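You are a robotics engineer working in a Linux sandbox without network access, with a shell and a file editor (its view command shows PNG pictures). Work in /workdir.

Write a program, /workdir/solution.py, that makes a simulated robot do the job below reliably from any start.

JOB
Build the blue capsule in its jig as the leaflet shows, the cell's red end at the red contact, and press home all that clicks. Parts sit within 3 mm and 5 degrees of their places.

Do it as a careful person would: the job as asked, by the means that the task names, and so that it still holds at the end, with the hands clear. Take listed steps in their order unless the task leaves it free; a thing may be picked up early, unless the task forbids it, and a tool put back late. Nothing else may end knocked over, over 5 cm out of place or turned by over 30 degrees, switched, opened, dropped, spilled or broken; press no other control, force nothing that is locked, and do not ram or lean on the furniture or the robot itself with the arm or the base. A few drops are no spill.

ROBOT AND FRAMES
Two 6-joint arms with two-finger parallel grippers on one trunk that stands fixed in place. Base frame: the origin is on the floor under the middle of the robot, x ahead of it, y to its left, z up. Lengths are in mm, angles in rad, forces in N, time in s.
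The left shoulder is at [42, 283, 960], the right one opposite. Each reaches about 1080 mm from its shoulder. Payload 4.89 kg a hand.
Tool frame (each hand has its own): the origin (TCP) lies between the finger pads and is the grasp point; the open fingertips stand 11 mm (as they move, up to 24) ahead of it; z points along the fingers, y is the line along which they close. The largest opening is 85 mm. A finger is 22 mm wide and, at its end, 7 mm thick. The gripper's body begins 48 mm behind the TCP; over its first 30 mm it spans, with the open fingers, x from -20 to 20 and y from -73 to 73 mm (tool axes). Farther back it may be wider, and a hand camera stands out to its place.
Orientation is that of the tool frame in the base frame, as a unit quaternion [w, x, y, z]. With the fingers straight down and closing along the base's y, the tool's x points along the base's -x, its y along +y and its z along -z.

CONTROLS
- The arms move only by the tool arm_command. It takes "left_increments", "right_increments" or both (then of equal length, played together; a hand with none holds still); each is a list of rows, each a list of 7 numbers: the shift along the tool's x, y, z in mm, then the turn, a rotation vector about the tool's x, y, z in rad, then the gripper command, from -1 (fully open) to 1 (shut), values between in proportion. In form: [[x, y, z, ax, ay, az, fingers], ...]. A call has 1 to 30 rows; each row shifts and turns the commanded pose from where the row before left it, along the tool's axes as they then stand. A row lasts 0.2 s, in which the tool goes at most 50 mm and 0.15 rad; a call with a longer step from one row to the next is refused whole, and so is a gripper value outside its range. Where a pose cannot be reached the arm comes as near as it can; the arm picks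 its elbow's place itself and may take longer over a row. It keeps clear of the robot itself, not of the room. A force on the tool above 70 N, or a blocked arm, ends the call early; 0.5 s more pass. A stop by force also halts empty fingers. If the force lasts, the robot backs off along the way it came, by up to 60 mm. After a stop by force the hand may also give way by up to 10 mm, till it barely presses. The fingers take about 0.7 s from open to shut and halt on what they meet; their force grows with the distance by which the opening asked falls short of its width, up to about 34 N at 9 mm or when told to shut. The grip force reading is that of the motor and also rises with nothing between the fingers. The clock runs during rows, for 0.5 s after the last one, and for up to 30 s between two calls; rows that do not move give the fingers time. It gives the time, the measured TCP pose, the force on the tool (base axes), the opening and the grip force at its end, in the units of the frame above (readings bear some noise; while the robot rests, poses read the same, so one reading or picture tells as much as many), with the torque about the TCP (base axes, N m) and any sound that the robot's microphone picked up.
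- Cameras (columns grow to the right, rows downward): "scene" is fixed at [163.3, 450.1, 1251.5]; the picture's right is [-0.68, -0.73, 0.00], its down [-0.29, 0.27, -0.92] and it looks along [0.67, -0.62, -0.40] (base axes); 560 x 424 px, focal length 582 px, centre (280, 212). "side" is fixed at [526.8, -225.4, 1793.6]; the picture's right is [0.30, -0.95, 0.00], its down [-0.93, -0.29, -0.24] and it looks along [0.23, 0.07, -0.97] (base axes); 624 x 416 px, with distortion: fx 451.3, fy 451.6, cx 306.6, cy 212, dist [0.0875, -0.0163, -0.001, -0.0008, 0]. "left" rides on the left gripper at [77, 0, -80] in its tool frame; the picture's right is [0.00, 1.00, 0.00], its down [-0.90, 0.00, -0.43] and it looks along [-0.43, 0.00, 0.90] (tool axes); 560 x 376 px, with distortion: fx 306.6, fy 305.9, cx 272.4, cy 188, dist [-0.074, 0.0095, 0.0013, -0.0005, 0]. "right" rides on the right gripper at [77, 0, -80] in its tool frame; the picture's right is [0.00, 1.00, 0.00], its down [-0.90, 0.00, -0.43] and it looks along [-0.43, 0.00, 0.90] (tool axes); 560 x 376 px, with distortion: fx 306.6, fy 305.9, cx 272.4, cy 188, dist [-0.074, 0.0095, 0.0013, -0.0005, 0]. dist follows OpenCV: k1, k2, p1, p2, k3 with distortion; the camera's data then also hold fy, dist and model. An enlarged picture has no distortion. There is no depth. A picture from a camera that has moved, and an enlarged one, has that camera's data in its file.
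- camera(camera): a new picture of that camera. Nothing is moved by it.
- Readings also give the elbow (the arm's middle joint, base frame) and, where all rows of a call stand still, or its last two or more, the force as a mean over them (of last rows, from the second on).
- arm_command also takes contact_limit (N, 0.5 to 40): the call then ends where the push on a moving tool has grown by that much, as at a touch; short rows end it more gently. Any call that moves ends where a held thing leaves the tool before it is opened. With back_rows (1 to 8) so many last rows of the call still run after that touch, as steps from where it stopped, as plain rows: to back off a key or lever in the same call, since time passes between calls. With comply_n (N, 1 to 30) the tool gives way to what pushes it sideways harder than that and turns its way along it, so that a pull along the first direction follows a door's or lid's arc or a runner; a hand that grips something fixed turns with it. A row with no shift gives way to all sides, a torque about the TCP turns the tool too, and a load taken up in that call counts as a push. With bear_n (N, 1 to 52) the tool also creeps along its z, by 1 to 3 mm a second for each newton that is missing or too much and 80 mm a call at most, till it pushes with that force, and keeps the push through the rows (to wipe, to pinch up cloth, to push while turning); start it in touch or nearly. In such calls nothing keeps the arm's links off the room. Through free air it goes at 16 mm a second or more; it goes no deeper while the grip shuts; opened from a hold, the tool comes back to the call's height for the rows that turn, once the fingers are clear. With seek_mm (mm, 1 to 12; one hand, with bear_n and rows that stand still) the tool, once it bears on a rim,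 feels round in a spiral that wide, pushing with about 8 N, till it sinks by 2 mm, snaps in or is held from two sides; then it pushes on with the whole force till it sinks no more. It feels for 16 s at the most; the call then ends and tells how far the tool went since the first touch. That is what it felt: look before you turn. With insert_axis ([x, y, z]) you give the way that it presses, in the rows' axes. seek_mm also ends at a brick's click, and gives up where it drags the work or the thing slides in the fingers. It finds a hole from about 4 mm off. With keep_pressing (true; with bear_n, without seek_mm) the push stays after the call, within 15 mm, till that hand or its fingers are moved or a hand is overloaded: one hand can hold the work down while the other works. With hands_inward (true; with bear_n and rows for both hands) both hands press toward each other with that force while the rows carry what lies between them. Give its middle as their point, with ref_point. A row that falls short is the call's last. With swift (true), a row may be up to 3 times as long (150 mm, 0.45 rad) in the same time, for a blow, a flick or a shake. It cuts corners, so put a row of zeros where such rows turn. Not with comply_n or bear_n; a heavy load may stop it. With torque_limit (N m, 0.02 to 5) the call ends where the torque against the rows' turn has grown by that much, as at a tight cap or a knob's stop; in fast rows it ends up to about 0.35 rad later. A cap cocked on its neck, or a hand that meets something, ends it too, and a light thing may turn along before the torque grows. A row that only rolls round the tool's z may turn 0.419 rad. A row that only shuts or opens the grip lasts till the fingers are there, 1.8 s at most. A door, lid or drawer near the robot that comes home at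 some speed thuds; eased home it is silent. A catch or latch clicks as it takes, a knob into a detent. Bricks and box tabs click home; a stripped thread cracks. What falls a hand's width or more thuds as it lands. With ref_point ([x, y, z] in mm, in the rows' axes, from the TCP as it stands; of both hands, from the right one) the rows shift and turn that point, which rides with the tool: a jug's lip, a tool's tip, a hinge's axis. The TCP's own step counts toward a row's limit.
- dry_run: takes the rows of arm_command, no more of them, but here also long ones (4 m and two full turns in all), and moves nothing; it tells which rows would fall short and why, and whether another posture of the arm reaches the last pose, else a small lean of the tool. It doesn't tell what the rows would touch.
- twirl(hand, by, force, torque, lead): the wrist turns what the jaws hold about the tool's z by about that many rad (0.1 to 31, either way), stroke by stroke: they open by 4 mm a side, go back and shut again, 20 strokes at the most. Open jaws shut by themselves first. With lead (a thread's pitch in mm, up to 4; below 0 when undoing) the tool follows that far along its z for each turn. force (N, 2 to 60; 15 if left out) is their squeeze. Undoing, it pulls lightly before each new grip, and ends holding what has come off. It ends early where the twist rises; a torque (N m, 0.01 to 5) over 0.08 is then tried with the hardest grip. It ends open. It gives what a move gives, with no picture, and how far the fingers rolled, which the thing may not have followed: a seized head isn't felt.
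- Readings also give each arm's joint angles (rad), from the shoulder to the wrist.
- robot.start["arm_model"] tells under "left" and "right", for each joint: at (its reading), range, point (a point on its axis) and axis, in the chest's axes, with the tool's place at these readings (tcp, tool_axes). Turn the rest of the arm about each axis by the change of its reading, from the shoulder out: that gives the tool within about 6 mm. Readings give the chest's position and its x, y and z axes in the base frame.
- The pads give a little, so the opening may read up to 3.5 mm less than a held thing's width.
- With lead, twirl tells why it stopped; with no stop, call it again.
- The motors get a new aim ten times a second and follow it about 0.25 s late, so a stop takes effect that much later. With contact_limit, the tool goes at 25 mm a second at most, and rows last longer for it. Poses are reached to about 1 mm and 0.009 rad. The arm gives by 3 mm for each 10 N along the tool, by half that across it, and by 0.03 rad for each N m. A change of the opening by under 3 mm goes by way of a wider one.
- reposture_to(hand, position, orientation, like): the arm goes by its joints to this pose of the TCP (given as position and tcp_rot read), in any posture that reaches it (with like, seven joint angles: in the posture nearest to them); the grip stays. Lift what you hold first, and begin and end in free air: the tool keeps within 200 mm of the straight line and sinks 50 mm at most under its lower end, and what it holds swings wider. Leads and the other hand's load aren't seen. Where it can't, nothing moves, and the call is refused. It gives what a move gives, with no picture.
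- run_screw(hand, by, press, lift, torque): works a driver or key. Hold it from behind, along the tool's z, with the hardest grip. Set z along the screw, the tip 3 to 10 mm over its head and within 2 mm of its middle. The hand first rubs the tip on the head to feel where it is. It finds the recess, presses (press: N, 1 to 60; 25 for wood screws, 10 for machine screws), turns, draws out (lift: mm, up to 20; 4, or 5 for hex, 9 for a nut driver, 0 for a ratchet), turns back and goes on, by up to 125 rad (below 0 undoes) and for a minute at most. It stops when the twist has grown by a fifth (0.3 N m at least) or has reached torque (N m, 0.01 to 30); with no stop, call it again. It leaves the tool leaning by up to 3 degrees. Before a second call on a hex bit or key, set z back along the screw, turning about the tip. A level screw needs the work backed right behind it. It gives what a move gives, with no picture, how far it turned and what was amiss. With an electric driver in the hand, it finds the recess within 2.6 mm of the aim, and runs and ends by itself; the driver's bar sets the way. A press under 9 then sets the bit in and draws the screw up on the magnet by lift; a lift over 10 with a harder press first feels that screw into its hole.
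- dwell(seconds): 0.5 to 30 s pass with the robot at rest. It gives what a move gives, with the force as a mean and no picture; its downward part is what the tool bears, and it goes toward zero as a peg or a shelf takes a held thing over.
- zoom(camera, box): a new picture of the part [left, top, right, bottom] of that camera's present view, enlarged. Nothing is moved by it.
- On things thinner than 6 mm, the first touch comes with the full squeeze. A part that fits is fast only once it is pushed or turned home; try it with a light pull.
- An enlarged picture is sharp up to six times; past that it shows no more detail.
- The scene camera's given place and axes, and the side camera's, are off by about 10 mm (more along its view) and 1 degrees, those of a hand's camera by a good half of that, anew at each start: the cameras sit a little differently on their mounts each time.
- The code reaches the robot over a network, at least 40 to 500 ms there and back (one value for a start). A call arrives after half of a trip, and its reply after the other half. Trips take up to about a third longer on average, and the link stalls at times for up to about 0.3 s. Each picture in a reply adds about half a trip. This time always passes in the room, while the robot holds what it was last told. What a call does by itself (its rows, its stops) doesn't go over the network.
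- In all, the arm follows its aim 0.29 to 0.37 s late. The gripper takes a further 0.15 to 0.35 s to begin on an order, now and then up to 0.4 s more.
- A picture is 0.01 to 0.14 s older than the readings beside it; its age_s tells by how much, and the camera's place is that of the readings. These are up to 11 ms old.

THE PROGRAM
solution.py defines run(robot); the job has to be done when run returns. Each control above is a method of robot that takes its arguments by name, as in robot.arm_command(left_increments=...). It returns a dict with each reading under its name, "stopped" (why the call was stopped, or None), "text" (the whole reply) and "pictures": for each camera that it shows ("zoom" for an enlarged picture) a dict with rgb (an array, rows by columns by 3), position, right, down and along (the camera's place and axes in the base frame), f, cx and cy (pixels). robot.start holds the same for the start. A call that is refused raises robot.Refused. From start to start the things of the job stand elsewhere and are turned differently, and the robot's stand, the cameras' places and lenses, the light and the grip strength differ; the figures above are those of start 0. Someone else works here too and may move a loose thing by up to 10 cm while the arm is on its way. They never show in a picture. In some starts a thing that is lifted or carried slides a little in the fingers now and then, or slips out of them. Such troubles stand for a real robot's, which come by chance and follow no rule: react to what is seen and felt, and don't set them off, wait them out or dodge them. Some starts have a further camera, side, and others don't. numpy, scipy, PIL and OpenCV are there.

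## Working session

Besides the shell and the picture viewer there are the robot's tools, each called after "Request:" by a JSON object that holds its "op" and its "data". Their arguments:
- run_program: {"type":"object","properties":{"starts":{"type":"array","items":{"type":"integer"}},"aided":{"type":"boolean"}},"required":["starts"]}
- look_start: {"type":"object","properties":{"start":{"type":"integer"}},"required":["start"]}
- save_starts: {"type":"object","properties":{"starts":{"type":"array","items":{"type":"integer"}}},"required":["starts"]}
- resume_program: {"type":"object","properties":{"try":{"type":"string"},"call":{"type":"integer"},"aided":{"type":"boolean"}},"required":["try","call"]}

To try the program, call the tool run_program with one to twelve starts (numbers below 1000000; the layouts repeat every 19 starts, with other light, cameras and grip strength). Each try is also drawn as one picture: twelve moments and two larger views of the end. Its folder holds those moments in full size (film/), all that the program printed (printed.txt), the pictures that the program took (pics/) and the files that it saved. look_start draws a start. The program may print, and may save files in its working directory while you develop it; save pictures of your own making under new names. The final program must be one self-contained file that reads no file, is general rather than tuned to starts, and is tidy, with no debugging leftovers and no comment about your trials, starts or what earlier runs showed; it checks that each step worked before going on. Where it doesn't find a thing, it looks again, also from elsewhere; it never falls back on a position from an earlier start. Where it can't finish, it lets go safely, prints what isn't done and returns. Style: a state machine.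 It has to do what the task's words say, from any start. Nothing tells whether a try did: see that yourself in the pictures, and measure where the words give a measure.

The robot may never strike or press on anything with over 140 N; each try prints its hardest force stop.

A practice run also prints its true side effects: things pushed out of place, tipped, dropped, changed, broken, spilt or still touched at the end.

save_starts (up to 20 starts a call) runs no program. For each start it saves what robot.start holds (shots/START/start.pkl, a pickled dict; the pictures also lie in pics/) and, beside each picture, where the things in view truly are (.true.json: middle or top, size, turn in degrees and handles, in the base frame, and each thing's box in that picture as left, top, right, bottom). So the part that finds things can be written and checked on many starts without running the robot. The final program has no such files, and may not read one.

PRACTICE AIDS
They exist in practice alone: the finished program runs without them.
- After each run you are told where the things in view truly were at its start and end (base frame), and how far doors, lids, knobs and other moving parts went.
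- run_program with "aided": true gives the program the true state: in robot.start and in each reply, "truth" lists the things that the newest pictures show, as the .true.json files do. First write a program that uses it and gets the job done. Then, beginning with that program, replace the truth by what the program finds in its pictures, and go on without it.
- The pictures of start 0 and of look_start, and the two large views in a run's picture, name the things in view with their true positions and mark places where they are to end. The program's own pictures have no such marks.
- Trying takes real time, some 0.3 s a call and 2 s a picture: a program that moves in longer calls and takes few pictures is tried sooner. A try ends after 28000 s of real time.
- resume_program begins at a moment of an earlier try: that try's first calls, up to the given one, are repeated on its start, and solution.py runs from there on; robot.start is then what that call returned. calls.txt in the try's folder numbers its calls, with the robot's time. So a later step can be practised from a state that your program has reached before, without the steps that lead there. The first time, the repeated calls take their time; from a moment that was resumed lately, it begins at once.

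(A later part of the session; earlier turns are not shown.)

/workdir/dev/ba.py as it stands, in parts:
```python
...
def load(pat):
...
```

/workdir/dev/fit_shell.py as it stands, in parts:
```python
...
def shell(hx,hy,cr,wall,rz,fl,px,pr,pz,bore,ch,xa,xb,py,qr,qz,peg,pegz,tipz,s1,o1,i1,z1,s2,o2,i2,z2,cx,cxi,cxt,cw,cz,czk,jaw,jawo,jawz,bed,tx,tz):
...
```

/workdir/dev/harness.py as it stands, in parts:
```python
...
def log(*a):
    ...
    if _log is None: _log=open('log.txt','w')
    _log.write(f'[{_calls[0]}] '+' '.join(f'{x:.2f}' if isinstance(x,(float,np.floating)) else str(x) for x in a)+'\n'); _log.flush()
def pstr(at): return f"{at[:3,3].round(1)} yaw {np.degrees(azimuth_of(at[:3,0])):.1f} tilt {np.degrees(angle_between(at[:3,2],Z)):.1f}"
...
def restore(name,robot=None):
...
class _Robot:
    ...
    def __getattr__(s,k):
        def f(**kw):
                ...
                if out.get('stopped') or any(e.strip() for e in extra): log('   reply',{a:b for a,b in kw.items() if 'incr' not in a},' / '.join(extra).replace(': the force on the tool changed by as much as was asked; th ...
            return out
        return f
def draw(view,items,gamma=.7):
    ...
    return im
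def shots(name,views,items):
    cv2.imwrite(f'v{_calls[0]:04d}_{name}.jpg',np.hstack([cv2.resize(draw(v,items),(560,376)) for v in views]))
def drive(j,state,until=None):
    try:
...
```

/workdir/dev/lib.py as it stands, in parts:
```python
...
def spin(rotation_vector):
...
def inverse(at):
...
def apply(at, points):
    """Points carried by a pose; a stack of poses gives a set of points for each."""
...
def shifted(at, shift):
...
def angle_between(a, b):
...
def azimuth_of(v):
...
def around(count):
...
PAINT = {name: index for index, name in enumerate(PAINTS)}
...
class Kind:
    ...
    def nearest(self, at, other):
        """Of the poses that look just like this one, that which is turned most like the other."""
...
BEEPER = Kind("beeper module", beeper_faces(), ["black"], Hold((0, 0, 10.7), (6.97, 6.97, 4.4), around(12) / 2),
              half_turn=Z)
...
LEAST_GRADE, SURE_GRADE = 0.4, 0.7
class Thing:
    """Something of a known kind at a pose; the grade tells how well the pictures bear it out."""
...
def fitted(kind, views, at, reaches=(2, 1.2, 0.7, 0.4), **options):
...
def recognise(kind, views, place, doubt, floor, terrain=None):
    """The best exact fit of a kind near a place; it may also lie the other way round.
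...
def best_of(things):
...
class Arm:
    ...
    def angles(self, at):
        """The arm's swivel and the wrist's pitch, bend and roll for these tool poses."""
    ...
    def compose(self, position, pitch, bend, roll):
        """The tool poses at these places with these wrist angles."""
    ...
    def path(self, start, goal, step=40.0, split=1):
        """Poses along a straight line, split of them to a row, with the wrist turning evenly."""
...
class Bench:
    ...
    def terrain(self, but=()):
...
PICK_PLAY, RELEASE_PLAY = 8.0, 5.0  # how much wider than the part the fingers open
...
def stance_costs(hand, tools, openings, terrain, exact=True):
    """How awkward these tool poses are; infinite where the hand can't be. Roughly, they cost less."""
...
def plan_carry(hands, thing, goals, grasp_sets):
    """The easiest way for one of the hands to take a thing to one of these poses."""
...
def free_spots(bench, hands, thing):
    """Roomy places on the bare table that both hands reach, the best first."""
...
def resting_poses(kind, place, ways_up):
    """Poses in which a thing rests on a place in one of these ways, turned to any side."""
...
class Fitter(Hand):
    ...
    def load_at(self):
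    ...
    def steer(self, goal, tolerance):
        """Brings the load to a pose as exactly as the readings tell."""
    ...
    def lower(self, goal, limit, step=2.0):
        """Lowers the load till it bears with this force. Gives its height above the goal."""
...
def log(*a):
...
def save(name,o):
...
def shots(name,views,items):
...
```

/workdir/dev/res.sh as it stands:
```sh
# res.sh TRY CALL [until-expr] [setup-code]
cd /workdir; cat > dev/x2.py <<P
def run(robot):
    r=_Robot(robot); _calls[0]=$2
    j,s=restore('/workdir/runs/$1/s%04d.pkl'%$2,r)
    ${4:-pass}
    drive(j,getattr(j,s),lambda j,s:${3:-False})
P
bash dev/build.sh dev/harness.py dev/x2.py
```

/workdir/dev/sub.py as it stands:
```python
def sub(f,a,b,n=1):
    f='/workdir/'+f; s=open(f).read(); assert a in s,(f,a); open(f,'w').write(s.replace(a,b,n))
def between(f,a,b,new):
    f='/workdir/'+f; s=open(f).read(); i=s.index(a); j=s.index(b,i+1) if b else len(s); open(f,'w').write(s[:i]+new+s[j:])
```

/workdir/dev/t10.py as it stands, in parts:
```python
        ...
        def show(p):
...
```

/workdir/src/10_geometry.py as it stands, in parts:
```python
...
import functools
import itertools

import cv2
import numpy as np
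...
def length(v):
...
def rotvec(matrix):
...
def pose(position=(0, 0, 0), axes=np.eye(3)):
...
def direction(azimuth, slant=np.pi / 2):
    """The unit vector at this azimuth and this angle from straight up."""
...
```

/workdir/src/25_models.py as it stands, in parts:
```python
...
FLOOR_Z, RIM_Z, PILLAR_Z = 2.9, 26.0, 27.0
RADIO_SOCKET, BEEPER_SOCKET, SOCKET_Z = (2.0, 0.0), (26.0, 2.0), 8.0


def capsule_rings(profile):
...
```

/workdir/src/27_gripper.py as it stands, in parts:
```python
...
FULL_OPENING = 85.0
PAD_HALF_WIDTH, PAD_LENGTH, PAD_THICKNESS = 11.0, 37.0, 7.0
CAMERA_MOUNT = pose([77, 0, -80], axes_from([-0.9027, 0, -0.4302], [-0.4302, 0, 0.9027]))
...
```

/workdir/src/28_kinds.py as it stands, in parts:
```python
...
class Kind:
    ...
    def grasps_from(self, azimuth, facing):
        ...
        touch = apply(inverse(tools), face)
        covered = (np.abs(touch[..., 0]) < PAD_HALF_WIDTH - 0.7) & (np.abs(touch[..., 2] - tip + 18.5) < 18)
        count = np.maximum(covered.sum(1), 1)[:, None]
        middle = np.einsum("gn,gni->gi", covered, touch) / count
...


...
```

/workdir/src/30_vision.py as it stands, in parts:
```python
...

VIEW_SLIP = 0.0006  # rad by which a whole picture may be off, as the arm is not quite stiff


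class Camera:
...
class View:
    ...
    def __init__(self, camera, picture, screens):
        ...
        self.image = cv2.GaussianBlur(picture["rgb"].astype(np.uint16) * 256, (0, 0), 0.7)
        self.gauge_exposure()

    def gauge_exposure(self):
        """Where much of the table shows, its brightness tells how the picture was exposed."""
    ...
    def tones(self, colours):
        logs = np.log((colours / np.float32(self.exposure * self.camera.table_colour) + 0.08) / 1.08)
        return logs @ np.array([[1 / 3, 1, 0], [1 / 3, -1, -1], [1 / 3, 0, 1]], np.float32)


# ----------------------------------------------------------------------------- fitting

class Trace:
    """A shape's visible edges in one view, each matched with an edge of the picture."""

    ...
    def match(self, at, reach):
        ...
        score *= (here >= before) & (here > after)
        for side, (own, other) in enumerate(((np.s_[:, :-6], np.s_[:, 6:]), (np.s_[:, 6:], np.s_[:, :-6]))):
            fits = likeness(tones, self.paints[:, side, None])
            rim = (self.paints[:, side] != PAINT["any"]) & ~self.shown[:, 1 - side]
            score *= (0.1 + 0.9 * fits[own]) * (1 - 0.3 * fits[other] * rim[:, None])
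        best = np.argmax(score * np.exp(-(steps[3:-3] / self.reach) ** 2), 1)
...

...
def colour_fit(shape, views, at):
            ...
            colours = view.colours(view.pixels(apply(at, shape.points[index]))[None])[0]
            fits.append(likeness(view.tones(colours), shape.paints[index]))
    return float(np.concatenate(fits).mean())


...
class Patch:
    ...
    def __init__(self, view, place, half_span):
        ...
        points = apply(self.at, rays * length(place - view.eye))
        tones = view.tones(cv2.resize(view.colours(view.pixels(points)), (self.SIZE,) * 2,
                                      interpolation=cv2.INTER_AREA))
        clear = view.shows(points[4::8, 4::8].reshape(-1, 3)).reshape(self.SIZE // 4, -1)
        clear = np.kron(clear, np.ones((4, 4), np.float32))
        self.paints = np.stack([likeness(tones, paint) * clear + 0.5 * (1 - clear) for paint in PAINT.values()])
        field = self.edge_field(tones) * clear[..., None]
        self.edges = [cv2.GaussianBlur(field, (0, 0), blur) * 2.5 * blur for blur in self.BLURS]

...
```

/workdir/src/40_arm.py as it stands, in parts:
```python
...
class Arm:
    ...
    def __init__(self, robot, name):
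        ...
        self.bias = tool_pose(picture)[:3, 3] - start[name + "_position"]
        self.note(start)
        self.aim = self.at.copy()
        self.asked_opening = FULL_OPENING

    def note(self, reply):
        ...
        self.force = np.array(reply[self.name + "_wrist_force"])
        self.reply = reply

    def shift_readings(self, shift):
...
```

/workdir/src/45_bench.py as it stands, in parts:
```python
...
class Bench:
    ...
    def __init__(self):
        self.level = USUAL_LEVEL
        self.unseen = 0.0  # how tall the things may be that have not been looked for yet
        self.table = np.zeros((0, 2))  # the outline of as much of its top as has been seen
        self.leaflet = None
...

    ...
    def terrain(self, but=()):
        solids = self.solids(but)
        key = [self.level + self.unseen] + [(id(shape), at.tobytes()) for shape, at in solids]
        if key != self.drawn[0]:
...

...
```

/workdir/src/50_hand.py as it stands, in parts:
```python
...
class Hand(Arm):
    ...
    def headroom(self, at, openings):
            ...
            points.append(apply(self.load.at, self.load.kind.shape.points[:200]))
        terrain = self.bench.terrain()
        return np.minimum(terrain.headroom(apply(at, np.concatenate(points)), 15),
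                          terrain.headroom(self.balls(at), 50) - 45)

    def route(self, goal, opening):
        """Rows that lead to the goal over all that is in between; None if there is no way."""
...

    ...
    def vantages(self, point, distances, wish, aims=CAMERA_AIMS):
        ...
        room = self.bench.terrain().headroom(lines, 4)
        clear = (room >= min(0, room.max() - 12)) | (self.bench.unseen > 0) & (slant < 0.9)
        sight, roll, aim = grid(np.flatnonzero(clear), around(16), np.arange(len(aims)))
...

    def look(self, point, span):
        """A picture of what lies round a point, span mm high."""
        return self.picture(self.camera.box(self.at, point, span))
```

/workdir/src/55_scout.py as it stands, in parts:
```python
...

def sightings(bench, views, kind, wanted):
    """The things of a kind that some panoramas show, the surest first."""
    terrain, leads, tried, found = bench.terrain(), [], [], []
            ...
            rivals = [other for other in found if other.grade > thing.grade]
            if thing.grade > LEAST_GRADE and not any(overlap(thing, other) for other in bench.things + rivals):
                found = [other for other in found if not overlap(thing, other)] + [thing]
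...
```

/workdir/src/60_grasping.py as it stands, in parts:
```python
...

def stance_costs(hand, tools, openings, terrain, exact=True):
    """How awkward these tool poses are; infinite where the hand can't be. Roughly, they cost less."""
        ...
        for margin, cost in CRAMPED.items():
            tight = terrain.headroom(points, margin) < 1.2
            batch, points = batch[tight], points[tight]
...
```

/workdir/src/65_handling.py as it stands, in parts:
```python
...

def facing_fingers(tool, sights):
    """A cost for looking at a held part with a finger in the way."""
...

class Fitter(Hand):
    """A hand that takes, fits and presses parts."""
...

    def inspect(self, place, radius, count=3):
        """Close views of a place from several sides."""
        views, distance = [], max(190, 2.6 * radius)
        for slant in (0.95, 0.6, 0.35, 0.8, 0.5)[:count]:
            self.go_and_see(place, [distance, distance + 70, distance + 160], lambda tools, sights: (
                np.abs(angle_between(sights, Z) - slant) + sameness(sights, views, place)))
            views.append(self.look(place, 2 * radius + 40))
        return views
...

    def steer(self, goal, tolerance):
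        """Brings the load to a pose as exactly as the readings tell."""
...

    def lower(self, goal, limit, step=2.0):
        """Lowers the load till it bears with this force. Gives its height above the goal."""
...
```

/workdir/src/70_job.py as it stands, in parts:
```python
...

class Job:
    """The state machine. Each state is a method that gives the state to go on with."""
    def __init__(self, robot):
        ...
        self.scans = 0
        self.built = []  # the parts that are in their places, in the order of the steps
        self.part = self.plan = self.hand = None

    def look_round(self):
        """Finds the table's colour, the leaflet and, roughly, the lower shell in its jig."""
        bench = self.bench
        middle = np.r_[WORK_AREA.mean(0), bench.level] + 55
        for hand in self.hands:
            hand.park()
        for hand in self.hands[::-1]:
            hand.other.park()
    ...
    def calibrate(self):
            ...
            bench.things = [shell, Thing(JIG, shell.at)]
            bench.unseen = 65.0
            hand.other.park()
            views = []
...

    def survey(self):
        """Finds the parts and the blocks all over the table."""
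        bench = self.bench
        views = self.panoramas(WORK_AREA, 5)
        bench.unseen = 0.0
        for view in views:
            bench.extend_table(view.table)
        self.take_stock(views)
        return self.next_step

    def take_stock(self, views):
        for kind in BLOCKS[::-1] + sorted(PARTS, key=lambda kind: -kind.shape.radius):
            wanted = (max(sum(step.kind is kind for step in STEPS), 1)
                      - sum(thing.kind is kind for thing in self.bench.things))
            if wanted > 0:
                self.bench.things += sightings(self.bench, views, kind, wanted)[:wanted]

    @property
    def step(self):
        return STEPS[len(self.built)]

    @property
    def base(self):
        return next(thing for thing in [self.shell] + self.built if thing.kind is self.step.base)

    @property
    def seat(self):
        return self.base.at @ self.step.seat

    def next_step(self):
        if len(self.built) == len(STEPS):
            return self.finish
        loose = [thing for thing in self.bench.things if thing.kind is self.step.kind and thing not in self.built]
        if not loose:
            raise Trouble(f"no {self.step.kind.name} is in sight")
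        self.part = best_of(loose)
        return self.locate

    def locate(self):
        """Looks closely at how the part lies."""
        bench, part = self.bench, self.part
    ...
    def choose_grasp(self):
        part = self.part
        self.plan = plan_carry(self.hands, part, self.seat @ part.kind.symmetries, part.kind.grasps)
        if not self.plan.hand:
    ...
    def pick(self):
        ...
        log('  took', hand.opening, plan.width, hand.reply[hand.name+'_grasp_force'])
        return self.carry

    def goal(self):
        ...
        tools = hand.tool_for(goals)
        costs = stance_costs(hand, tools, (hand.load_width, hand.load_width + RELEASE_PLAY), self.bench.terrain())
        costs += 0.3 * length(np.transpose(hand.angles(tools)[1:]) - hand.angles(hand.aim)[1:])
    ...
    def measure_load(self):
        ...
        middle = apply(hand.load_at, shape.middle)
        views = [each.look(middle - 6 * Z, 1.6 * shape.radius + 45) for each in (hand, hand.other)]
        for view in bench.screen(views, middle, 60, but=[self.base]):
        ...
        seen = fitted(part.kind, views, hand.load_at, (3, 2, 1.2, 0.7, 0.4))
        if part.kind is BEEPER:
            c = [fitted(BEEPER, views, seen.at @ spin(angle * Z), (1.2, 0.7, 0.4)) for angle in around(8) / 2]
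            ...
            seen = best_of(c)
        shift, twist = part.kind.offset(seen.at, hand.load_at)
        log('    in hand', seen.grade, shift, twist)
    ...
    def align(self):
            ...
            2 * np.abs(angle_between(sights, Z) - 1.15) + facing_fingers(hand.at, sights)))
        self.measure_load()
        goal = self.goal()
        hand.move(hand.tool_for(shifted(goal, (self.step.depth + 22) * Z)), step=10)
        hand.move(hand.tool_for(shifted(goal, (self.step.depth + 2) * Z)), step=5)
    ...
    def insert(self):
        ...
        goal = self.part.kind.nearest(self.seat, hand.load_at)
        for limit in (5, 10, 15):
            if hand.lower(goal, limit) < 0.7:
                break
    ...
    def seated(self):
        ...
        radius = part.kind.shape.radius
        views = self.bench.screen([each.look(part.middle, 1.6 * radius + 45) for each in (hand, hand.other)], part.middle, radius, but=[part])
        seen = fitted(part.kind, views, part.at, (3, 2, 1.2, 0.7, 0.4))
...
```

```bash
cd /workdir; cat $(ls -d runs/* | tail -1)/log.txt | grep -v -e STATE -e steer | cut -c1-200 | head -150
```

```text
[295]   located beeper module [ 928.5 -176.9  739.8] yaw 171.9 tilt 0.1 0.89 moved [ 0.19  0.   -0.54]
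[295]   plan 3.96 right tilt 0.13 tip [2.9  0.78 7.8 ]
[297]   hover support 0.96 [ 0.66 -1.35] 0.96
[300]   took 14.10 13.94 42.20
[304]     anchor 0.92 [0.22 0.06]
[304]     anchor 0.75 [ 0.27 -0.24]
[304]     beeper [(44, 0.87), (68, 0.78), (101, 0.76), (129, 0.76), (153, 0.8), (1, 0.85), (18, 0.86), (24, 0.85)]
[304]     in hand 0.87 [ 0.5  -0.1  -0.19] 0.80
[304] Traceback (most recent call last):
  File "solution.py", line 2014, in drive
    state=state()
  File "solution.py", line 1911, in align
    goal = self.goal()
  File "solution.py", line 1875, in goal
    raise Trouble(f"the {kind.name} can't be fitted as it is held")
<run_path>.Trouble: the beeper module can't be fitted as it is held
```

```bash
cd /workdir/runs/015_start1; ls pics | tail -4; python3 ../../dev/mont.py 2,1 $(ls pics/*.png | tail -2)
```

```text
348_zoom.json
348_zoom.png
349_zoom.json
349_zoom.png
```

View /workdir/dev/m.png

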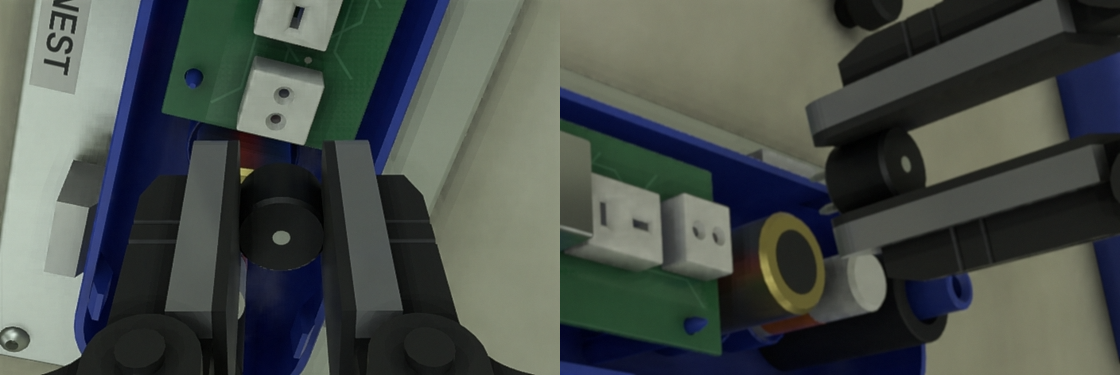

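```bash
cd /workdir && python3 - <<'E'
import sys; sys.path.insert(0,'/workdir/dev')
from sub import *
f='src/30_vision.py'
sub(f,'''        self.gauge_exposure()

''','''        self.lights = (1.0,)  # how brightly the things in it may be lit
        self.gauge_exposure()

''')
sub(f,'''[1 / 3, 0, 1]], np.float32)
''','''[1 / 3, 0, 1]], np.float32)

    def fits(self, colours, *paints):
        """How well these colours fit each of the paints, in whichever light suits them best."""
        tones = self.tones(np.stack([colours / np.float32(light) for light in self.lights]))
        return [likeness(tones, paint).max(0) for paint in paints]
''')
sub(f,'''        for side, (own, other) in enumerate(((np.s_[:, :-6], np.s_[:, 6:]), (np.s_[:, 6:], np.s_[:, :-6]))):
            fits = likeness(tones, self.paints[:, side, None])
''','''        beside = np.s_[:, :-6], np.s_[:, 6:]
        for side, fits in enumerate(view.fits(colours, *self.paints.T[..., None])):
''')
sub(f,'(0.1 + 0.9 * fits[own]) * (1 - 0.3 * fits[other] * rim[:, None])','(0.1 + 0.9 * fits[beside[side]]) * (1 - 0.3 * fits[beside[1 - side]] * rim[:, None])')
sub(f,'fits.append(likeness(view.tones(colours), shape.paints[index]))','fits += view.fits(colours, shape.paints[index])')
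sub(f,'''        tones = view.tones(cv2.resize(view.colours(view.pixels(points)), (self.SIZE,) * 2,
                                      interpolation=cv2.INTER_AREA))
''','''        colours = cv2.resize(view.colours(view.pixels(points)), (self.SIZE,) * 2, interpolation=cv2.INTER_AREA)
''')
sub(f,'np.stack([likeness(tones, paint) * clear + 0.5 * (1 - clear) for paint in PAINT.values()])','np.stack(view.fits(colours, *PAINT.values())) * clear + 0.5 * (1 - clear)')
sub(f,'self.edge_field(tones) * clear','self.edge_field(view.tones(colours)) * clear')
sub('src/50_hand.py','''    def look(self, point, span):
        """A picture of what lies round a point, span mm high."""
        return self.picture(self.camera.box(self.at, point, span))''','''    def look(self, point, span, shady=False):
        """A picture of what lies round a point, span mm high."""
        view = self.picture(self.camera.box(self.at, point, span))
        if shady:
            view.lights = (1.0, 0.6, 0.35)
        return view''')
f='src/60_grasping.py'
sub(f,'terrain, exact=True):','terrain, exact=True, gap=1.2):')
sub(f,'margin) < 1.2','margin) < gap')
f='src/70_job.py'
sub(f,'hand.load_width + RELEASE_PLAY), self.bench.terrain())','hand.load_width + RELEASE_PLAY), self.bench.terrain(), gap=0)')
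sub(f,'self.seat @ part.kind.symmetries, part.kind.grasps)','shifted(self.seat, -Z) @ part.kind.symmetries, part.kind.grasps)')
sub(f,'1.6 * shape.radius + 45)','1.6 * shape.radius + 45, shady=True)')
sub(f,'1.6 * radius + 45)','1.6 * radius + 45, shady=True)')
between(f,'        if part.kind is BEEPER:','        shift, twist','')
sub(f,'''        return self.carry
''','''        return self.find_legs if part.kind is BEEPER else self.carry

    def find_legs(self):
        """The beeper's legs hide under it, so its underside is shown to the other camera."""
        hand, part = self.hand, self.part
        hand.travel(hand.compose(np.array([720, -60, self.bench.level + 130]) * hand.mirror,
                                 *np.array([-0.2, 0.9, hand.angles(hand.aim)[3]])))
        middle = apply(hand.load_at, part.kind.shape.middle)
        hand.other.go_and_see(middle, [230, 300, 380], lambda tools, sights: (
            3 * np.abs(angle_between(sights, hand.load_at[:3, 2]) - 2.2)))
        views = [each.look(middle, 45, shady=True) for each in (hand, hand.other)]
        seen = fitted(BEEPER, views, hand.load_at, (3, 2, 1.2, 0.7, 0.4))
        c = [fitted(BEEPER, views, seen.at @ spin(angle * Z), (1.2, 0.7, 0.4)) for angle in around(8) / 2]
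        log('    beeper', angle_between(views[1].eye-middle, hand.load_at[:3,2]), [(round(np.degrees(azimuth_of((inverse(hand.load_at)@t.at)[:3,0]))%180), round(t.grade,2)) for t in c])
        seen = best_of(c)
        shots('legs', views, [(BEEPER.shape, seen.at)]); save('legs.pkl',(self,views))
        part.at = inverse(hand.at) @ seen.at
        return self.carry
''')
sub(f,'''        self.measure_load()
        hand.steer(shifted(part.kind.nearest(self.seat, hand.load_at), (self.step.depth + 1.5) * Z), 0.35)
''','')
sub(f,'''(5, 10, 15):
            if hand.lower(goal, limit) < 0.7:''','''(4, 8, 13, 19, 26):
            if hand.lower(goal, limit, 1) < 0.4:''')
E
bash dev/res.sh 014_start1 288
```

```text
(no output)
```

Request:
{"op": "resume_program", "data": {"try": "014_start1", "call": 288}}

```text
start 1: the program ran to its end; ended at 638 s after 46 calls; force stops 0; side effects: none; picture: runs/016_start1/film.png
truly, at the start (base frame, mm): rubber buffer middle [820.0, 296.0, 758.0], turned -39.0 degrees; rubber buffer middle [694.0, 57.0, 758.0], turned -89.0 degrees; brass sensor middle [775.0, 289.0, 757.0], turned -112.0 degrees; drying cartridge middle [800.0, 38.0, 758.0], turned -95.0 degrees; logger board middle [624.0, -292.0, 765.0], turned -172.0 degrees; green cell middle [892.0, 56.0, 749.0], turned -111.0 degrees; radio module middle [922.0, -28.0, 748.0], turned -120.0 degrees; beeper module middle [928.0, -176.0, 748.0], turned -76.0 degrees; upper shell middle [914.0, -421.0, 753.0], turned -167.0 degrees; push pin middle [706.0, -63.0, 751.0], turned 147.0 degrees; push pin middle [716.0, -460.0, 751.0], turned -176.0 degrees; rubber bung middle [925.0, -233.0, 747.0], turned 73.0 degrees; kitting block middle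 [691.0, -332.0, 749.0], turned -82.0 degrees; kitting block middle [787.0, 172.0, 749.0], turned -89.0 degrees; lower shell middle [808.0, -95.0, 771.0], turned -90.0 degrees
truly, at the end (base frame, mm): rubber buffer middle [808.0, -21.0, 769.0], turned -179.0 degrees; rubber buffer middle [809.0, -169.0, 769.0], turned -19.0 degrees; brass sensor middle [808.0, -124.0, 768.0], turned 164.0 degrees; drying cartridge middle [808.0, -148.0, 769.0], turned -78.0 degrees; logger board middle [808.0, -72.0, 782.0], turned -89.0 degrees; radio module middle [942.0, 49.0, 748.0], turned -120.0 degrees; beeper module middle [811.0, -98.0, 785.0], turned -89.0 degrees; upper shell middle [914.0, -421.0, 753.0], turned -167.0 degrees; push pin middle [706.0, -63.0, 751.0], turned 147.0 degrees; push pin middle [716.0, -460.0, 751.0], turned -176.0 degrees; rubber bung middle [925.0, -233.0, 747.0], turned 73.0 degrees; lower shell middle [808.0, -95.0, 771.0], turned -90.0 degrees; capsule leaflet middle [1095.0, -107.0, 873.0], turned -85.0 degrees; kitting block middle [787.0, 172.0, 749.0], turned -89.0 degrees; kitting block middle [691.0, -332.0, 749.0], turned -82.0 degrees
Traceback (most recent call last):
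  File "solution.py", line 2033, in drive
    state=state()
  File "solution.py", line 1870, in pick
    raise Trouble(f"the {part.kind.name} has been moved")
<run_path>.Trouble: the radio module has been moved
```

```bash
cd /workdir; cat $(ls -d runs/* | tail -1)/log.txt | grep -v -e STATE -e steer -e anchor -e hover | sed 's/np.float64//; s/array//' | cut -c1-200 | head -150
```

```text
[295]   located beeper module [ 928.5 -177.1  739.8] yaw 23.1 tilt 0.4 0.87 moved [ 0.14 -0.15 -0.58]
[295]   plan 4.51 right tilt 0.38 tip [-6.   0.   8.9]
[300]   took 13.60 13.94 42.20
[304]     beeper 2.20 [(17, 0.87), (41, 0.85), (62, 0.88), (80, 0.87), (100, 0.88), (118, 0.87), (144, 0.85), (178, 0.83)]
[308]     in hand 0.89 [-0.08  0.19 -0.11] 0.30
[311]    reply {'contact_limit': 4} stopped in row 7 (right hand)
[311]     lower 4 [0.1  0.11 4.88] F [ 0.4  1.1 -0.5]
[312]    reply {'contact_limit': 8} heard: snap / stopped in row 11 (right hand)
[312]     lower 8 [0.2  0.21 0.48] F [0.1 0.  1.2]
[313]    reply {'contact_limit': 13} stopped in row 8 (right hand)
[313]     lower 13 [0.2  0.31 0.48] F [-1.3  1.   1.9]
[314]    reply {'contact_limit': 19} stopped in row 11 (right hand)
[314]     lower 19 [0.3  0.41 0.38] F [-0.9 -0.1  3.3]
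[316]     in hand 0.71 [-0.49 -0.21 -0.08] 0.05
[316]   inserted (([-0.21,  0.19,  0.3 ]), (0.05050521323542943))
[320]   seated? 0.84 (([0.63, 0.93, 0.28]), (0.06538173428934878))
[322]    reply {'contact_limit': 30} stopped in row 14 (right hand)
[322]     press 30 -0.20 F [-1.3  0.7  4.6]
[325]   seated? 0.80 (([0.35, 0.88, 0.61]), (0.2718474264217985))
[332]   located radio module [922.3 -29.  739.9] yaw -119.6 tilt 1.0 0.88 moved [ 0.03 -0.72  0.23]
[332]   plan 3.60 right tilt 22.50 tip [-2.71  0.   12.49]
[334] Traceback (most recent call last):
  File "solution.py", line 2033, in drive
    state=state()
  File "solution.py", line 1870, in pick
    raise Trouble(f"the {part.kind.name} has been moved")
<run_path>.Trouble: the radio module has been moved
```

```bash
cd /workdir/runs/016_start1; python3 ../../dev/mont.py 1,1 v0304* v0308*
```

```text
(no output)
```

View /workdir/dev/m.png

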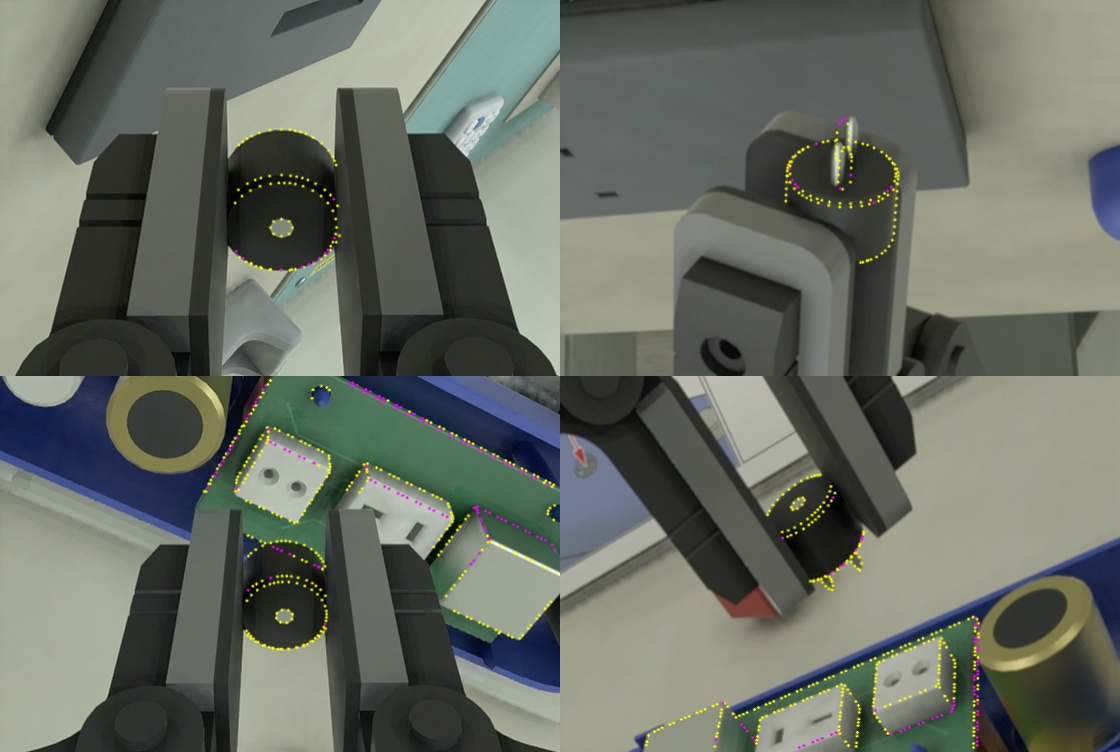

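```bash
cd /workdir
python3 - <<'E'
import sys; sys.path.insert(0,'/workdir/dev')
from sub import *
f='src/45_bench.py'
sub(f,'''        self.unseen = 0.0  # how tall the things may be that have not been looked for yet
''','''        self.unseen = 65.0  # how tall the things may be that are not known
''')
sub(f,'[self.level + self.unseen]','[self.level]')
f='src/50_hand.py'
between(f,'        terrain = self.bench.terrain()\n','    def route','''        terrain, points = self.bench.terrain(), apply(at, np.concatenate(points))
        return np.min([terrain.headroom(points, 15), terrain.headroom(self.balls(at), 50) - 45,
                       points[..., 2].min(-1) - self.bench.level - self.bench.unseen], 0)

''')
sub(f,'(room >= min(0, room.max() - 12)) | (self.bench.unseen > 0) & (slant < 0.9)','room >= min(0, room.max() - 12)')
f='src/28_kinds.py'
sub(f,'''        covered = (np.abs(touch[..., 0]) < PAD_HALF_WIDTH - 0.7) & (np.abs(touch[..., 2] - tip + 18.5) < 18)
''','''        beyond = np.abs(touch[..., ::2] - [0, tip - PAD_LENGTH / 2]) - [PAD_HALF_WIDTH, PAD_LENGTH / 2]
        covered = length(np.maximum(beyond + PAD_CORNER, 0)) < PAD_CORNER - 0.5
''')
sub('src/27_gripper.py','PAD_THICKNESS = 11.0, 37.0, 7.0','PAD_THICKNESS, PAD_CORNER = 11.0, 37.0, 7.0, 4.5')
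f='src/40_arm.py'
sub(f,'''        self.note(start)
''','''        self.clicks = 0
        self.note(start)
''')
sub(f,'''        self.reply = reply
''','''        self.clicks += len(re.findall("snap|click", " ".join(re.findall("heard:.*", reply.get("text", "")))))
        self.reply = reply
''')
sub('src/10_geometry.py','import itertools\n','import itertools\nimport re\n')
f='src/65_handling.py'
between(f,'def facing_fingers','class Fitter','')
between(f,'    def steer(','    def lower(','')
sub(f,'''    def inspect(self, place, radius, count=3):''','''    def inspect(self, place, radius):''')
sub(f,'(0.95, 0.6, 0.35, 0.8, 0.5)[:count]','(0.95, 0.6, 0.35)')
f='src/55_scout.py'
sub(f,'''def sightings(bench, views, kind, wanted):
    """The things of a kind that some panoramas show, the surest first."""''','''def sightings(bench, views, kind, wanted, barred=()):
    """The things of a kind that some panoramas show away from the barred places, the surest first."""''')
sub(f,'''            if thing.grade > LEAST_GRADE and not any(overlap(thing, other) for other in bench.things + rivals):''','''            if (thing.grade > LEAST_GRADE and all(length(thing.middle - old) > 12 for old in barred)
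                    and not any(overlap(thing, other) for other in bench.things + rivals)):''')
E
cat > src/68_steps.py <<'E'
# --------------------------------------------------------------------- the leaflet's steps

# A part's seat is given in its base's frame. It first meets its guides depth mm above the seat,
# and is pushed with the force at most. One that clicks has points to press on, along its base.
Step = collections.namedtuple("Step", "kind base seat depth force press_points", defaults=[()])
STEPS = [
    Step(CELL, LOWER_SHELL, shifted(CELL.rest, [-56.45, 0, 15]), 18.0, 24, [0]),
    Step(SENSOR, LOWER_SHELL, pose([SENSOR_X, 0, FLOOR_Z]), 10.9, 10),
    Step(CARTRIDGE, LOWER_SHELL, pose([CARTRIDGE_X, 0, FLOOR_Z]), 10.9, 10),
    *(Step(BUFFER, LOWER_SHELL, pose([x, 0, FLOOR_Z]), 44.1, 15) for x in (-POST_X, POST_X)),
    Step(BOARD, LOWER_SHELL, pose([-23, 0, PILLAR_Z]), 5.5, 6),
    Step(BEEPER, BOARD, pose([*BEEPER_SOCKET, SOCKET_Z - 5.8]), 5.8, 14, [0]),
    Step(RADIO, BOARD, pose([*RADIO_SOCKET, SOCKET_Z - 5.9]), 5.9, 18, [0]),
    Step(UPPER_SHELL, LOWER_SHELL, pose([0, 0, RIM_Z]), 5.4, 30, [-55, 55]),
    *(Step(PIN, UPPER_SHELL, pose([x, 0, 26 - 13.7]), 13.7, 25, [0]) for x in (-POST_X, POST_X)),
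    Step(BUNG, UPPER_SHELL, pose([0, 0, 26 - 5.57]), 5.57, 25, [0]),
]
E
python3 - <<'E'
import sys; sys.path.insert(0,'/workdir/dev')
from sub import *
f='src/70_job.py'
sub(f,'''            bench.unseen = 65.0
''','')
between(f,'        self.built = []','    def look_round','''        self.built = []  # the parts that are in their places, in the order of the steps
        self.part = self.plan = self.hand = None
        self.begin_step()

    def begin_step(self):
        self.troubles = self.searches = self.ferries = 0
        self.clicked = False
        self.misses = []  # places where the part was expected but not found

''')
between(f,'    def survey(self):',None,'''    def survey(self):
        """Finds the loose parts and the blocks all over the table."""
        bench = self.bench
        views = self.panoramas(WORK_AREA, 5)
        for view in views:
            bench.extend_table(view.table)
        bench.things = bench.things[:2] + self.built
        self.take_stock(views)
        bench.unseen = 42.0
        return self.next_step

    def take_stock(self, views):
        """Adds to the known things those that are lacking and that the views show."""
        for kind in BLOCKS[::-1] + sorted(PARTS, key=lambda kind: -kind.shape.radius):
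            wanted = (max(sum(step.kind is kind for step in STEPS), 1)
                      - sum(thing.kind is kind for thing in self.bench.things))
            if wanted > 0:
                barred = self.misses[-2:] if kind is self.step.kind and self.searches % 3 else []
                self.bench.things += sightings(self.bench, views, kind, wanted, barred)[:wanted]
        log('  stock', '; '.join(f'{t.kind.name} {t.middle.round()} {t.grade:.2f}' for t in self.bench.things[2:] if t not in self.built))

    @property
    def step(self):
        return STEPS[len(self.built)]

    @property
    def base(self):
        return next(thing for thing in [self.shell] + self.built if thing.kind is self.step.base)

    @property
    def seat(self):
        return self.base.at @ self.step.seat

    def seated(self, at, height=2.0):
        """Whether the part, at this pose, is in its seat or no higher than this above it."""
        kind = self.step.kind
        shift, _ = kind.offset(at, self.seat)
        tilt = angle_between(at[:3, 2], kind.nearest(self.seat, at)[:3, 2])
        return length(shift[:2]) < 2.2 and -2 < shift[2] < height and tilt < 0.05 + 0.02 * height

    def next_step(self):
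        if len(self.built) == len(STEPS):
            return self.finish
        loose = [thing for thing in self.bench.things if thing.kind is self.step.kind and thing not in self.built]
        if not loose:
            return self.search
        self.part = min(loose, key=lambda thing: thing.middle @ self.base.at[:3, 0])
        return self.locate

    def search(self):
        """Looks for a missing part: round where it should have been, or else all over the table."""
        self.searches += 1
        if self.searches > MOST_SEARCHES:
            return self.give_up
        if not self.misses or self.searches % 2 == 0:
            return self.survey
        middle = np.clip(self.misses[-1][:2], WORK_AREA[0] + 170, WORK_AREA[1] - 170)
        self.take_stock(self.panoramas(middle + [[-190], [190]], 2))
        return self.next_step

    def locate(self, doubt=14):
        """Looks closely at how the part lies."""
        bench, part = self.bench, self.part
        hand, place, radius = self.nearest_hand(part.middle), part.middle, part.kind.shape.radius + doubt
        hand.other.park()
        views = bench.screen(hand.inspect(place, radius), place, radius, but=[part])
        if (np.abs(apply(inverse(self.shell.at), place))[:2] < SHELL_HULL.corners.max(0)[:2] + doubt).all():
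            for view in views:
                view.lights = SHADY
        seen = recognise(part.kind, views, place, doubt, bench.level, bench.terrain(but=[part]))
        log('  located', part.kind.name, pstr(seen.at), seen.grade, 'moved', seen.middle - part.middle)
        shots('loc', views, [(part.kind.shape, seen.at)]); keep('loc', self, views)
        if seen.grade < 0.5:
            bench.things.remove(part)
            self.misses.append(place)
            return self.search
        part.at, part.grade = seen.at, seen.grade
        if self.seated(part.at):
            return self.press_home if self.step.press_points and not self.clicked else self.tick_off
        return self.choose_grasp

    def choose_grasp(self):
        """Plans to fit the part at once, or first to put it down where and how it is easier to take."""
        part, kind = self.part, self.part.kind
        self.plan = plan_carry(self.hands, part, shifted(self.seat, -Z) @ kind.symmetries, kind.grasps)
        self.plan = self.plan._replace(goal=None)
        on_side = spin(direction(around(4)) * np.pi / 2) @ kind.rest
        for ways_up, extra in ((kind.rest, 2.5), (on_side, 6.0)):
            if self.plan.cost < 2 + extra + 3 * self.ferries:
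                break
            for spot in itertools.islice(free_spots(self.bench, self.hands, part), 2):
                plan = plan_carry(self.hands, part, resting_poses(kind, spot, ways_up),
                                  kind.grasps + (kind.odd_grasps if ways_up is on_side else []))
                if plan.cost + extra + 3 * self.ferries < self.plan.cost:
                    self.plan = plan._replace(cost=plan.cost + extra + 3 * self.ferries)
                if plan.hand:
                    break
        if not self.plan.hand:
            raise Trouble(f"there is no way to take the {kind.name}")
        log('  plan', self.plan.cost, self.plan.hand.name, 'tilt', np.degrees(angle_between(self.plan.pick[:3,2],-Z)), 'tip', apply(inverse(part.at)@self.plan.pick, Z*tip_length(self.plan.width)), '' if self.plan.goal is None else 'FERRY '+pstr(self.plan.goal))
        return self.pick

    def pick(self):
        """Goes over the part, makes sure that it is still there, and takes it."""
        part, plan = self.part, self.plan
        hand = self.hand = plan.hand
        hand.other.park()
        hand.travel(shifted(plan.pick, hand.clear_of(part, plan.pick)), plan.width + PICK_PLAY)
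        radius = part.kind.shape.radius
        view, = self.bench.screen([hand.look(part.middle, 2 * radius + 25, SHADY)], part.middle, radius, [part])
        support = anchor(view, part.kind.shape, part.at)
        log('  hover support', support)
        if support < 0.35:
            raise Trouble(f"the {part.kind.name} is no longer where it was")
        hand.take(part, plan)
        log('  took', hand.opening, plan.width)
        if plan.goal is not None:
            return self.set_down
        return self.find_legs if part.kind is BEEPER else self.carry

    def set_down(self):
        hand, goal = self.hand, self.plan.goal
        hand.other.park()
        hand.travel(hand.tool_for(shifted(goal, 12 * Z)))
        hand.lower(goal, 3, 1.5)
        hand.release(PICK_PLAY)
        self.ferries += 1
        return self.locate

    def put_aside(self):
        """Puts down a part that can't be fitted as it is held."""
        hand, kind = self.hand, self.part.kind
        for ways_up in (kind.rest, spin(direction(around(4)) * np.pi / 2) @ kind.rest, pose(axes=hand.load_at[:3, :3])):
            for spot in itertools.islice(free_spots(self.bench, self.hands, self.part), 2):
                goal = hand.handiest(resting_poses(kind, spot, ways_up))
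                if goal is not None:
                    self.plan = self.plan._replace(goal=goal)
                    return self.set_down
        raise Trouble(f"there is no place to put down the {kind.name}")

    def find_legs(self):
        """The beeper's legs hide under it, so its underside is shown to the other camera."""
        hand = self.hand
        hand.travel(hand.compose(np.array([720, -60, self.bench.level + 150]) * hand.mirror,
                                 *np.array([-0.2, 0.9, hand.angles(hand.aim)[3]])))
        middle = apply(hand.load_at, BEEPER.shape.middle)
        hand.other.go_and_see(middle, [230, 300, 380], lambda tools, sights: (
            3 * np.abs(angle_between(sights, hand.load_at[:3, 2]) - 2.2)))
        views = [each.look(middle, 45) for each in (hand, hand.other)]
        hand.gauge_load(views)
        poses = hand.load_at @ spin(around(60)[:, None] * Z / 2)
        anchor(views[1], BEEPER.shape, hand.load_at)
        brightness = views[1].tones(views[1].colours(views[1].pixels(apply(poses, LEG_ROOTS))))[..., 0].mean(1)
        brightness = ndimage.gaussian_filter1d(brightness, 2, mode="wrap")
        log('    legs', brightness[::3]); shots('legs', views, [(BEEPER.shape, poses[brightness.argmax()])])
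        if np.ptp(brightness) < 0.3:
            raise Trouble("the beeper's legs are not in sight")
        hand.load.at = inverse(hand.at) @ poses[brightness.argmax()]
        hand.other.park()
        return self.carry

    def hover(self):
        """The tool pose that holds the part a little above its seat, turned the handiest way."""
        hand, kind = self.hand, self.part.kind
        goal = hand.handiest(np.r_[[kind.nearest(self.seat, hand.load_at)], self.seat @ kind.symmetries])
        return None if goal is None else hand.tool_for(shifted(goal, (self.step.depth + HOVER_HEIGHT) * Z))

    def carry(self):
        """Brings the part over its seat, and the other hand's camera beside it."""
        hand, shape, hover = self.hand, self.part.kind.shape, self.hover()
        if hover is None:
            return self.put_aside
        hand.other.park()
        hand.travel(hover)
        distance, askew = max(210, 2.4 * shape.radius), 0.7 if shape.radius > 30 else 0.15
        hand.other.go_and_see(
            apply(hand.load_at, shape.middle) - 8 * Z, [distance, distance + 70, distance + 160],
            lambda tools, sights: (2 * np.abs(angle_between(sights, Z) - 1.1)
                                   + 3 * (np.abs(sights @ hand.at[:3, 1]) - askew) ** 2))
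        return self.align

    def align(self):
        """Measures with both cameras how the part is held against its base, and sets it right."""
        hand, base, shape = self.hand, self.base, self.part.kind.shape
        for _ in range(3):
            middle = apply(hand.load_at, shape.middle)
            views = [each.look(middle - 10 * Z, 1.6 * shape.radius + 55, SHADY) for each in (hand, hand.other)]
            keep('hand', self, views)
            for view in self.bench.screen(views, middle, 60, but=[base]):
                view.screens = np.r_[view.screens, apply(hand.load_at, shape.triangles)]
            if base.kind is BOARD:
                at, s = refine(BOARD.shape, views, base.at, (1.5, 1, 0.7, 0.4), (0.5, 0.5, 0.1, 0.002, 0.002, 0.02))
                log('    board', s, BOARD.offset(at, base.at))
                base.at = at
            for view in views:
                c0=view.centre.copy()
                s=anchor(view, base.kind.shape, base.at)
                log('    anchor', s, (view.centre-c0)/view.focal*length(view.eye-middle))
            hand.gauge_load(self.bench.screen(views, middle, shape.radius))
            shots('hand', views, [(shape, hand.load_at), (base.kind.shape, base.at)])
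            hover = self.hover()
            if hover is None:
                return self.put_aside
            change = inverse(hand.aim) @ hover
            shift, twist = length(change[:3, 3]), length(rotvec(change[:3, :3]))
            if twist > 0.2:
                return self.carry
            hand.move(hover, step=10)
            if shift < 3 and twist < 0.06:
                return self.insert
        raise Trouble(f"the {self.part.kind.name} does not lie still in the fingers")

    def insert(self):
        """Feels the part into its guides with a light touch, and only then pushes it home."""
        hand, step = self.hand, self.step
        goal = step.kind.nearest(self.seat, hand.load_at)
        clicks = hand.clicks
        if hand.feel((2 - HOVER_HEIGHT) * Z, 4, step=4):
            raise Trouble(f"the {step.kind.name} met something over its seat")
        for nudge in NUDGES:
            if nudge.any():
                hand.move(shifted(hand.aim, 3 * Z), step=2)
                hand.move(hand.tool_for(shifted(goal, nudge + (step.depth + 1) * Z)), step=2)
            height = hand.lower(goal, 5, 1 + step.depth / 25)
            if height < step.depth - 1.8:
                break
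            height = hand.lower(goal, min(step.force, 10), 1 + step.depth / 25)
            if height < step.depth - 1.8:
                break
        else:
            raise Trouble(f"the {step.kind.name} does not enter its guides")
        for force in (0.6 * step.force, step.force):
            if height > 0.9 or step.press_points and hand.clicks == clicks:
                height = hand.lower(goal, force, 1 + height / 25)
        if height > (2.5 if step.press_points else 1.5):
            raise Trouble(f"the {step.kind.name} sticks {height:.0f} mm above its seat")
        self.clicked = hand.clicks > clicks and len(step.press_points) == 1
        hand.release()
        return self.press_home if step.press_points and not self.clicked else self.check

    def press_home(self):
        part = self.part
        for along in self.step.press_points:
            point = part.middle + along * self.shell.at[:3, 0]
            point[2] = self.bench.terrain().heights(point, 4)
            self.hand.press(point, self.step.force + 6)
        self.clicked = True
        return self.check

    def check(self):
        """Sees from both cameras whether the part sits in its seat."""
        part, radius = self.part, self.part.kind.shape.radius
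        views = [hand.look(part.middle, 1.6 * radius + 45, SHADY) for hand in self.hands if hand.faces(part.middle)]
        seen = fitted(part.kind, self.bench.screen(views, part.middle, radius, but=[part]), part.at, (3, 2, 1.2, 0.7, 0.4))
        log('  seated?', seen.grade, part.kind.offset(seen.at, self.seat), self.seated(seen.at))
        shots('seat', views, [(part.kind.shape, seen.at)]); keep('seat', self, views)
        if seen.grade < 0.3 or not self.seated(seen.at):
            raise Trouble(f"the {part.kind.name} is not seen in its seat")
        part.at = seen.at
        return self.tick_off

    def tick_off(self):
        if self.part.kind is not BOARD:
            self.part.at = self.seat
        self.built.append(self.part)
        self.begin_step()
        return self.next_step

    def recover(self):
        """Gets the hands clear after a trouble, and takes up the step from what is then the case."""
        for hand in self.hands:
            hand.back_off()
            if hand.load and not hand.holds():
                part, hand.load.at, hand.load = hand.load, hand.load_at, None
                part.at = shifted(part.at, (self.bench.terrain().heights(part.middle, 0) + 8 - part.middle[2]) * Z)
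                self.bench.things.append(part)
                return self.look_under
            if hand.load:
                return self.carry if self.troubles % 3 and self.plan.goal is None else self.put_aside
        return self.next_step

    def look_under(self):
        """Looks for a part that has fallen, under where the hand was."""
        return self.locate(doubt=35)

    def give_up(self):
        print("Not done:", ", ".join(step.kind.name for step in STEPS[len(self.built):]))
        return self.finish

    def finish(self):
        for hand in self.hands:
            hand.park()

    def after_trouble(self, state, trouble):
        print(f"{state.__name__}: {trouble}")
        log('TROUBLE', trouble)
        self.troubles += 1
        if self.troubles > MOST_TROUBLES:
            return None if state in (self.give_up, self.finish) else self.give_up
        return self.look_round if state in (self.look_round, self.calibrate) else self.recover
''')
sub(f,'class Job:','''MOST_TROUBLES, MOST_SEARCHES = 10, 6  # in one step
HOVER_HEIGHT = 20.0
NUDGES = np.r_[np.zeros((1, 3)), 0.9 * direction(around(4)), 1.5 * direction(around(4) + np.pi / 4)]


class Job:''')
f='src/50_hand.py'
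between(f,'    def look(self',None,'''    def faces(self, point):
        return angle_between(apply(inverse(self.at @ self.camera.mount), point), Z) < 0.6

    def look(self, point, span, lights=PLAIN):
        """A picture of what lies round a point, span mm high."""
        view = self.picture(self.camera.box(self.at, point, span))
        view.lights = lights
        return view
''')
f='src/30_vision.py'
sub(f,'        self.lights = (1.0,)  # how brightly the things in it may be lit\n','        self.lights = PLAIN\n')
sub(f,'quite stiff\n','quite stiff\nPLAIN, SHADY = (1.0,), (1.0, 0.6, 0.35)  # how brightly things are lit in the open, and in the fingers or the shell\n')
sub('src/25_models.py','(26.0, 2.0), 8.0\n','(26.0, 2.0), 8.0\nLEG_ROOTS = np.stack(grid([-3, 3], [0], np.linspace(3.6, 5.4, 5)), -1)\n')
f='src/65_handling.py'
sub(f,'''        views, distance = [], max(190, 2.6 * radius)''','''        views, distance = [], max(190, 2.3 * radius)''')
sub(f,'2 * radius + 40','2 * radius + 12')
sub(f,'''    def lower(self''','''    def gauge_load(self, views):
        """Fits the load's pose in the fingers to these views; it may have slid or turned there."""
        kind, expected = self.load.kind, self.load_at

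        def judged(thing):
            """Whatever else it does, a held part stays midway between the pads."""
            held = inverse(self.at) @ kind.nearest(thing.at, expected)
            astray = abs(apply(held, np.array(kind.hold.centre))[1]) + 15 * abs(held[1, 2] - self.load.at[1, 2])
            return Thing(kind, held, thing.grade - 0.1 * max(astray - 2, 0))

        seen = judged(fitted(kind, views, expected, (3, 2, 1.2, 0.7, 0.4)))
        g0=seen.grade
        if seen.grade < SURE_GRADE:
            other = judged(recognise(kind, views, apply(expected, kind.shape.middle), 10, -np.inf))
            log('      searched', other.grade, kind.offset(other.at, self.load.at))
            seen = other if other.grade > seen.grade + 0.05 else seen
        log('    in hand', g0, seen.grade, kind.offset(seen.at, self.load.at))
        if seen.grade < 0.3:
            raise Trouble(f"the {kind.name} is not seen between the fingers")
        self.load.at = seen.at

    def handiest(self, goals):
        """Of these poses for the load, that which the hand takes most easily; None if it can't."""
        tools, width = self.tool_for(goals), self.load_width
        costs = stance_costs(self, tools, (width, width + RELEASE_PLAY), self.bench.terrain(), gap=0)
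        costs += 0.3 * length(np.transpose(self.angles(tools)[1:]) - self.angles(self.aim)[1:])
        return goals[costs.argmin()] if np.isfinite(costs.min()) else None

    def back_off(self):
        """Goes straight up out of whatever is near. A load that is held fast down there is let go."""
        self.set_fingers(self.asked_opening)
        lack = min(FLYING_HEIGHT - self.headroom(self.aim, [self.opening]), 80)
        if lack > 2 and self.feel(lack * Z, 14, step=5) and self.holds():
            self.release()

    def lower(self''')
f='dev/harness.py'
sub(f,'            state=state()\n','''            try: state=state()
            except (Trouble,j.right.robot.Refused) as t: state=j.after_trouble(state,t)
''')
sub(f,'def drive(','''def keep(name,j,views):
    import copy
    vs=[copy.copy(v) for v in views]
    for v in vs: v.image=None; v.screens=None; v.hands=v.hands.astype('f4')
    save(f'k{_calls[0]:04d}_{name}.pkl',(j,vs))
def kept(f):
    j,vs=restore(f)
    for v in vs: v.image=cv2.GaussianBlur(v.picture["rgb"].astype(np.uint16) * 256, (0, 0), 0.7); v.screens=v.hands
    return j,vs
def drive(''')
sub(f,'            return out\n',"            return out if k in('zoom','camera') else dict(out,pictures={})\n")
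sub(f,"str(x) for x in a)+","str(x).replace('np.float64','').replace('array','') for x in a)+")
sub(f,"def shots(name,views,items):\n","def shots(name,views,items):\n    if not views: return\n")
E
cat > dev/lg.sh <<'E'
grep -v -e 'STATE' -e 'reply {.contact_limit.: [0-9.]*} stopped in row [0-9]* (\w* hand)$' $1/log.txt | sed -E 's/([0-9]\.[0-9]{3})[0-9]+/\1/g; s/  +/ /g' | cut -c1-${2:-200}
E
bash dev/res.sh 014_start1 288 "j.troubles>3" "j.begin_step(); j.bench.unseen=42"
```

```text
(no output)
```

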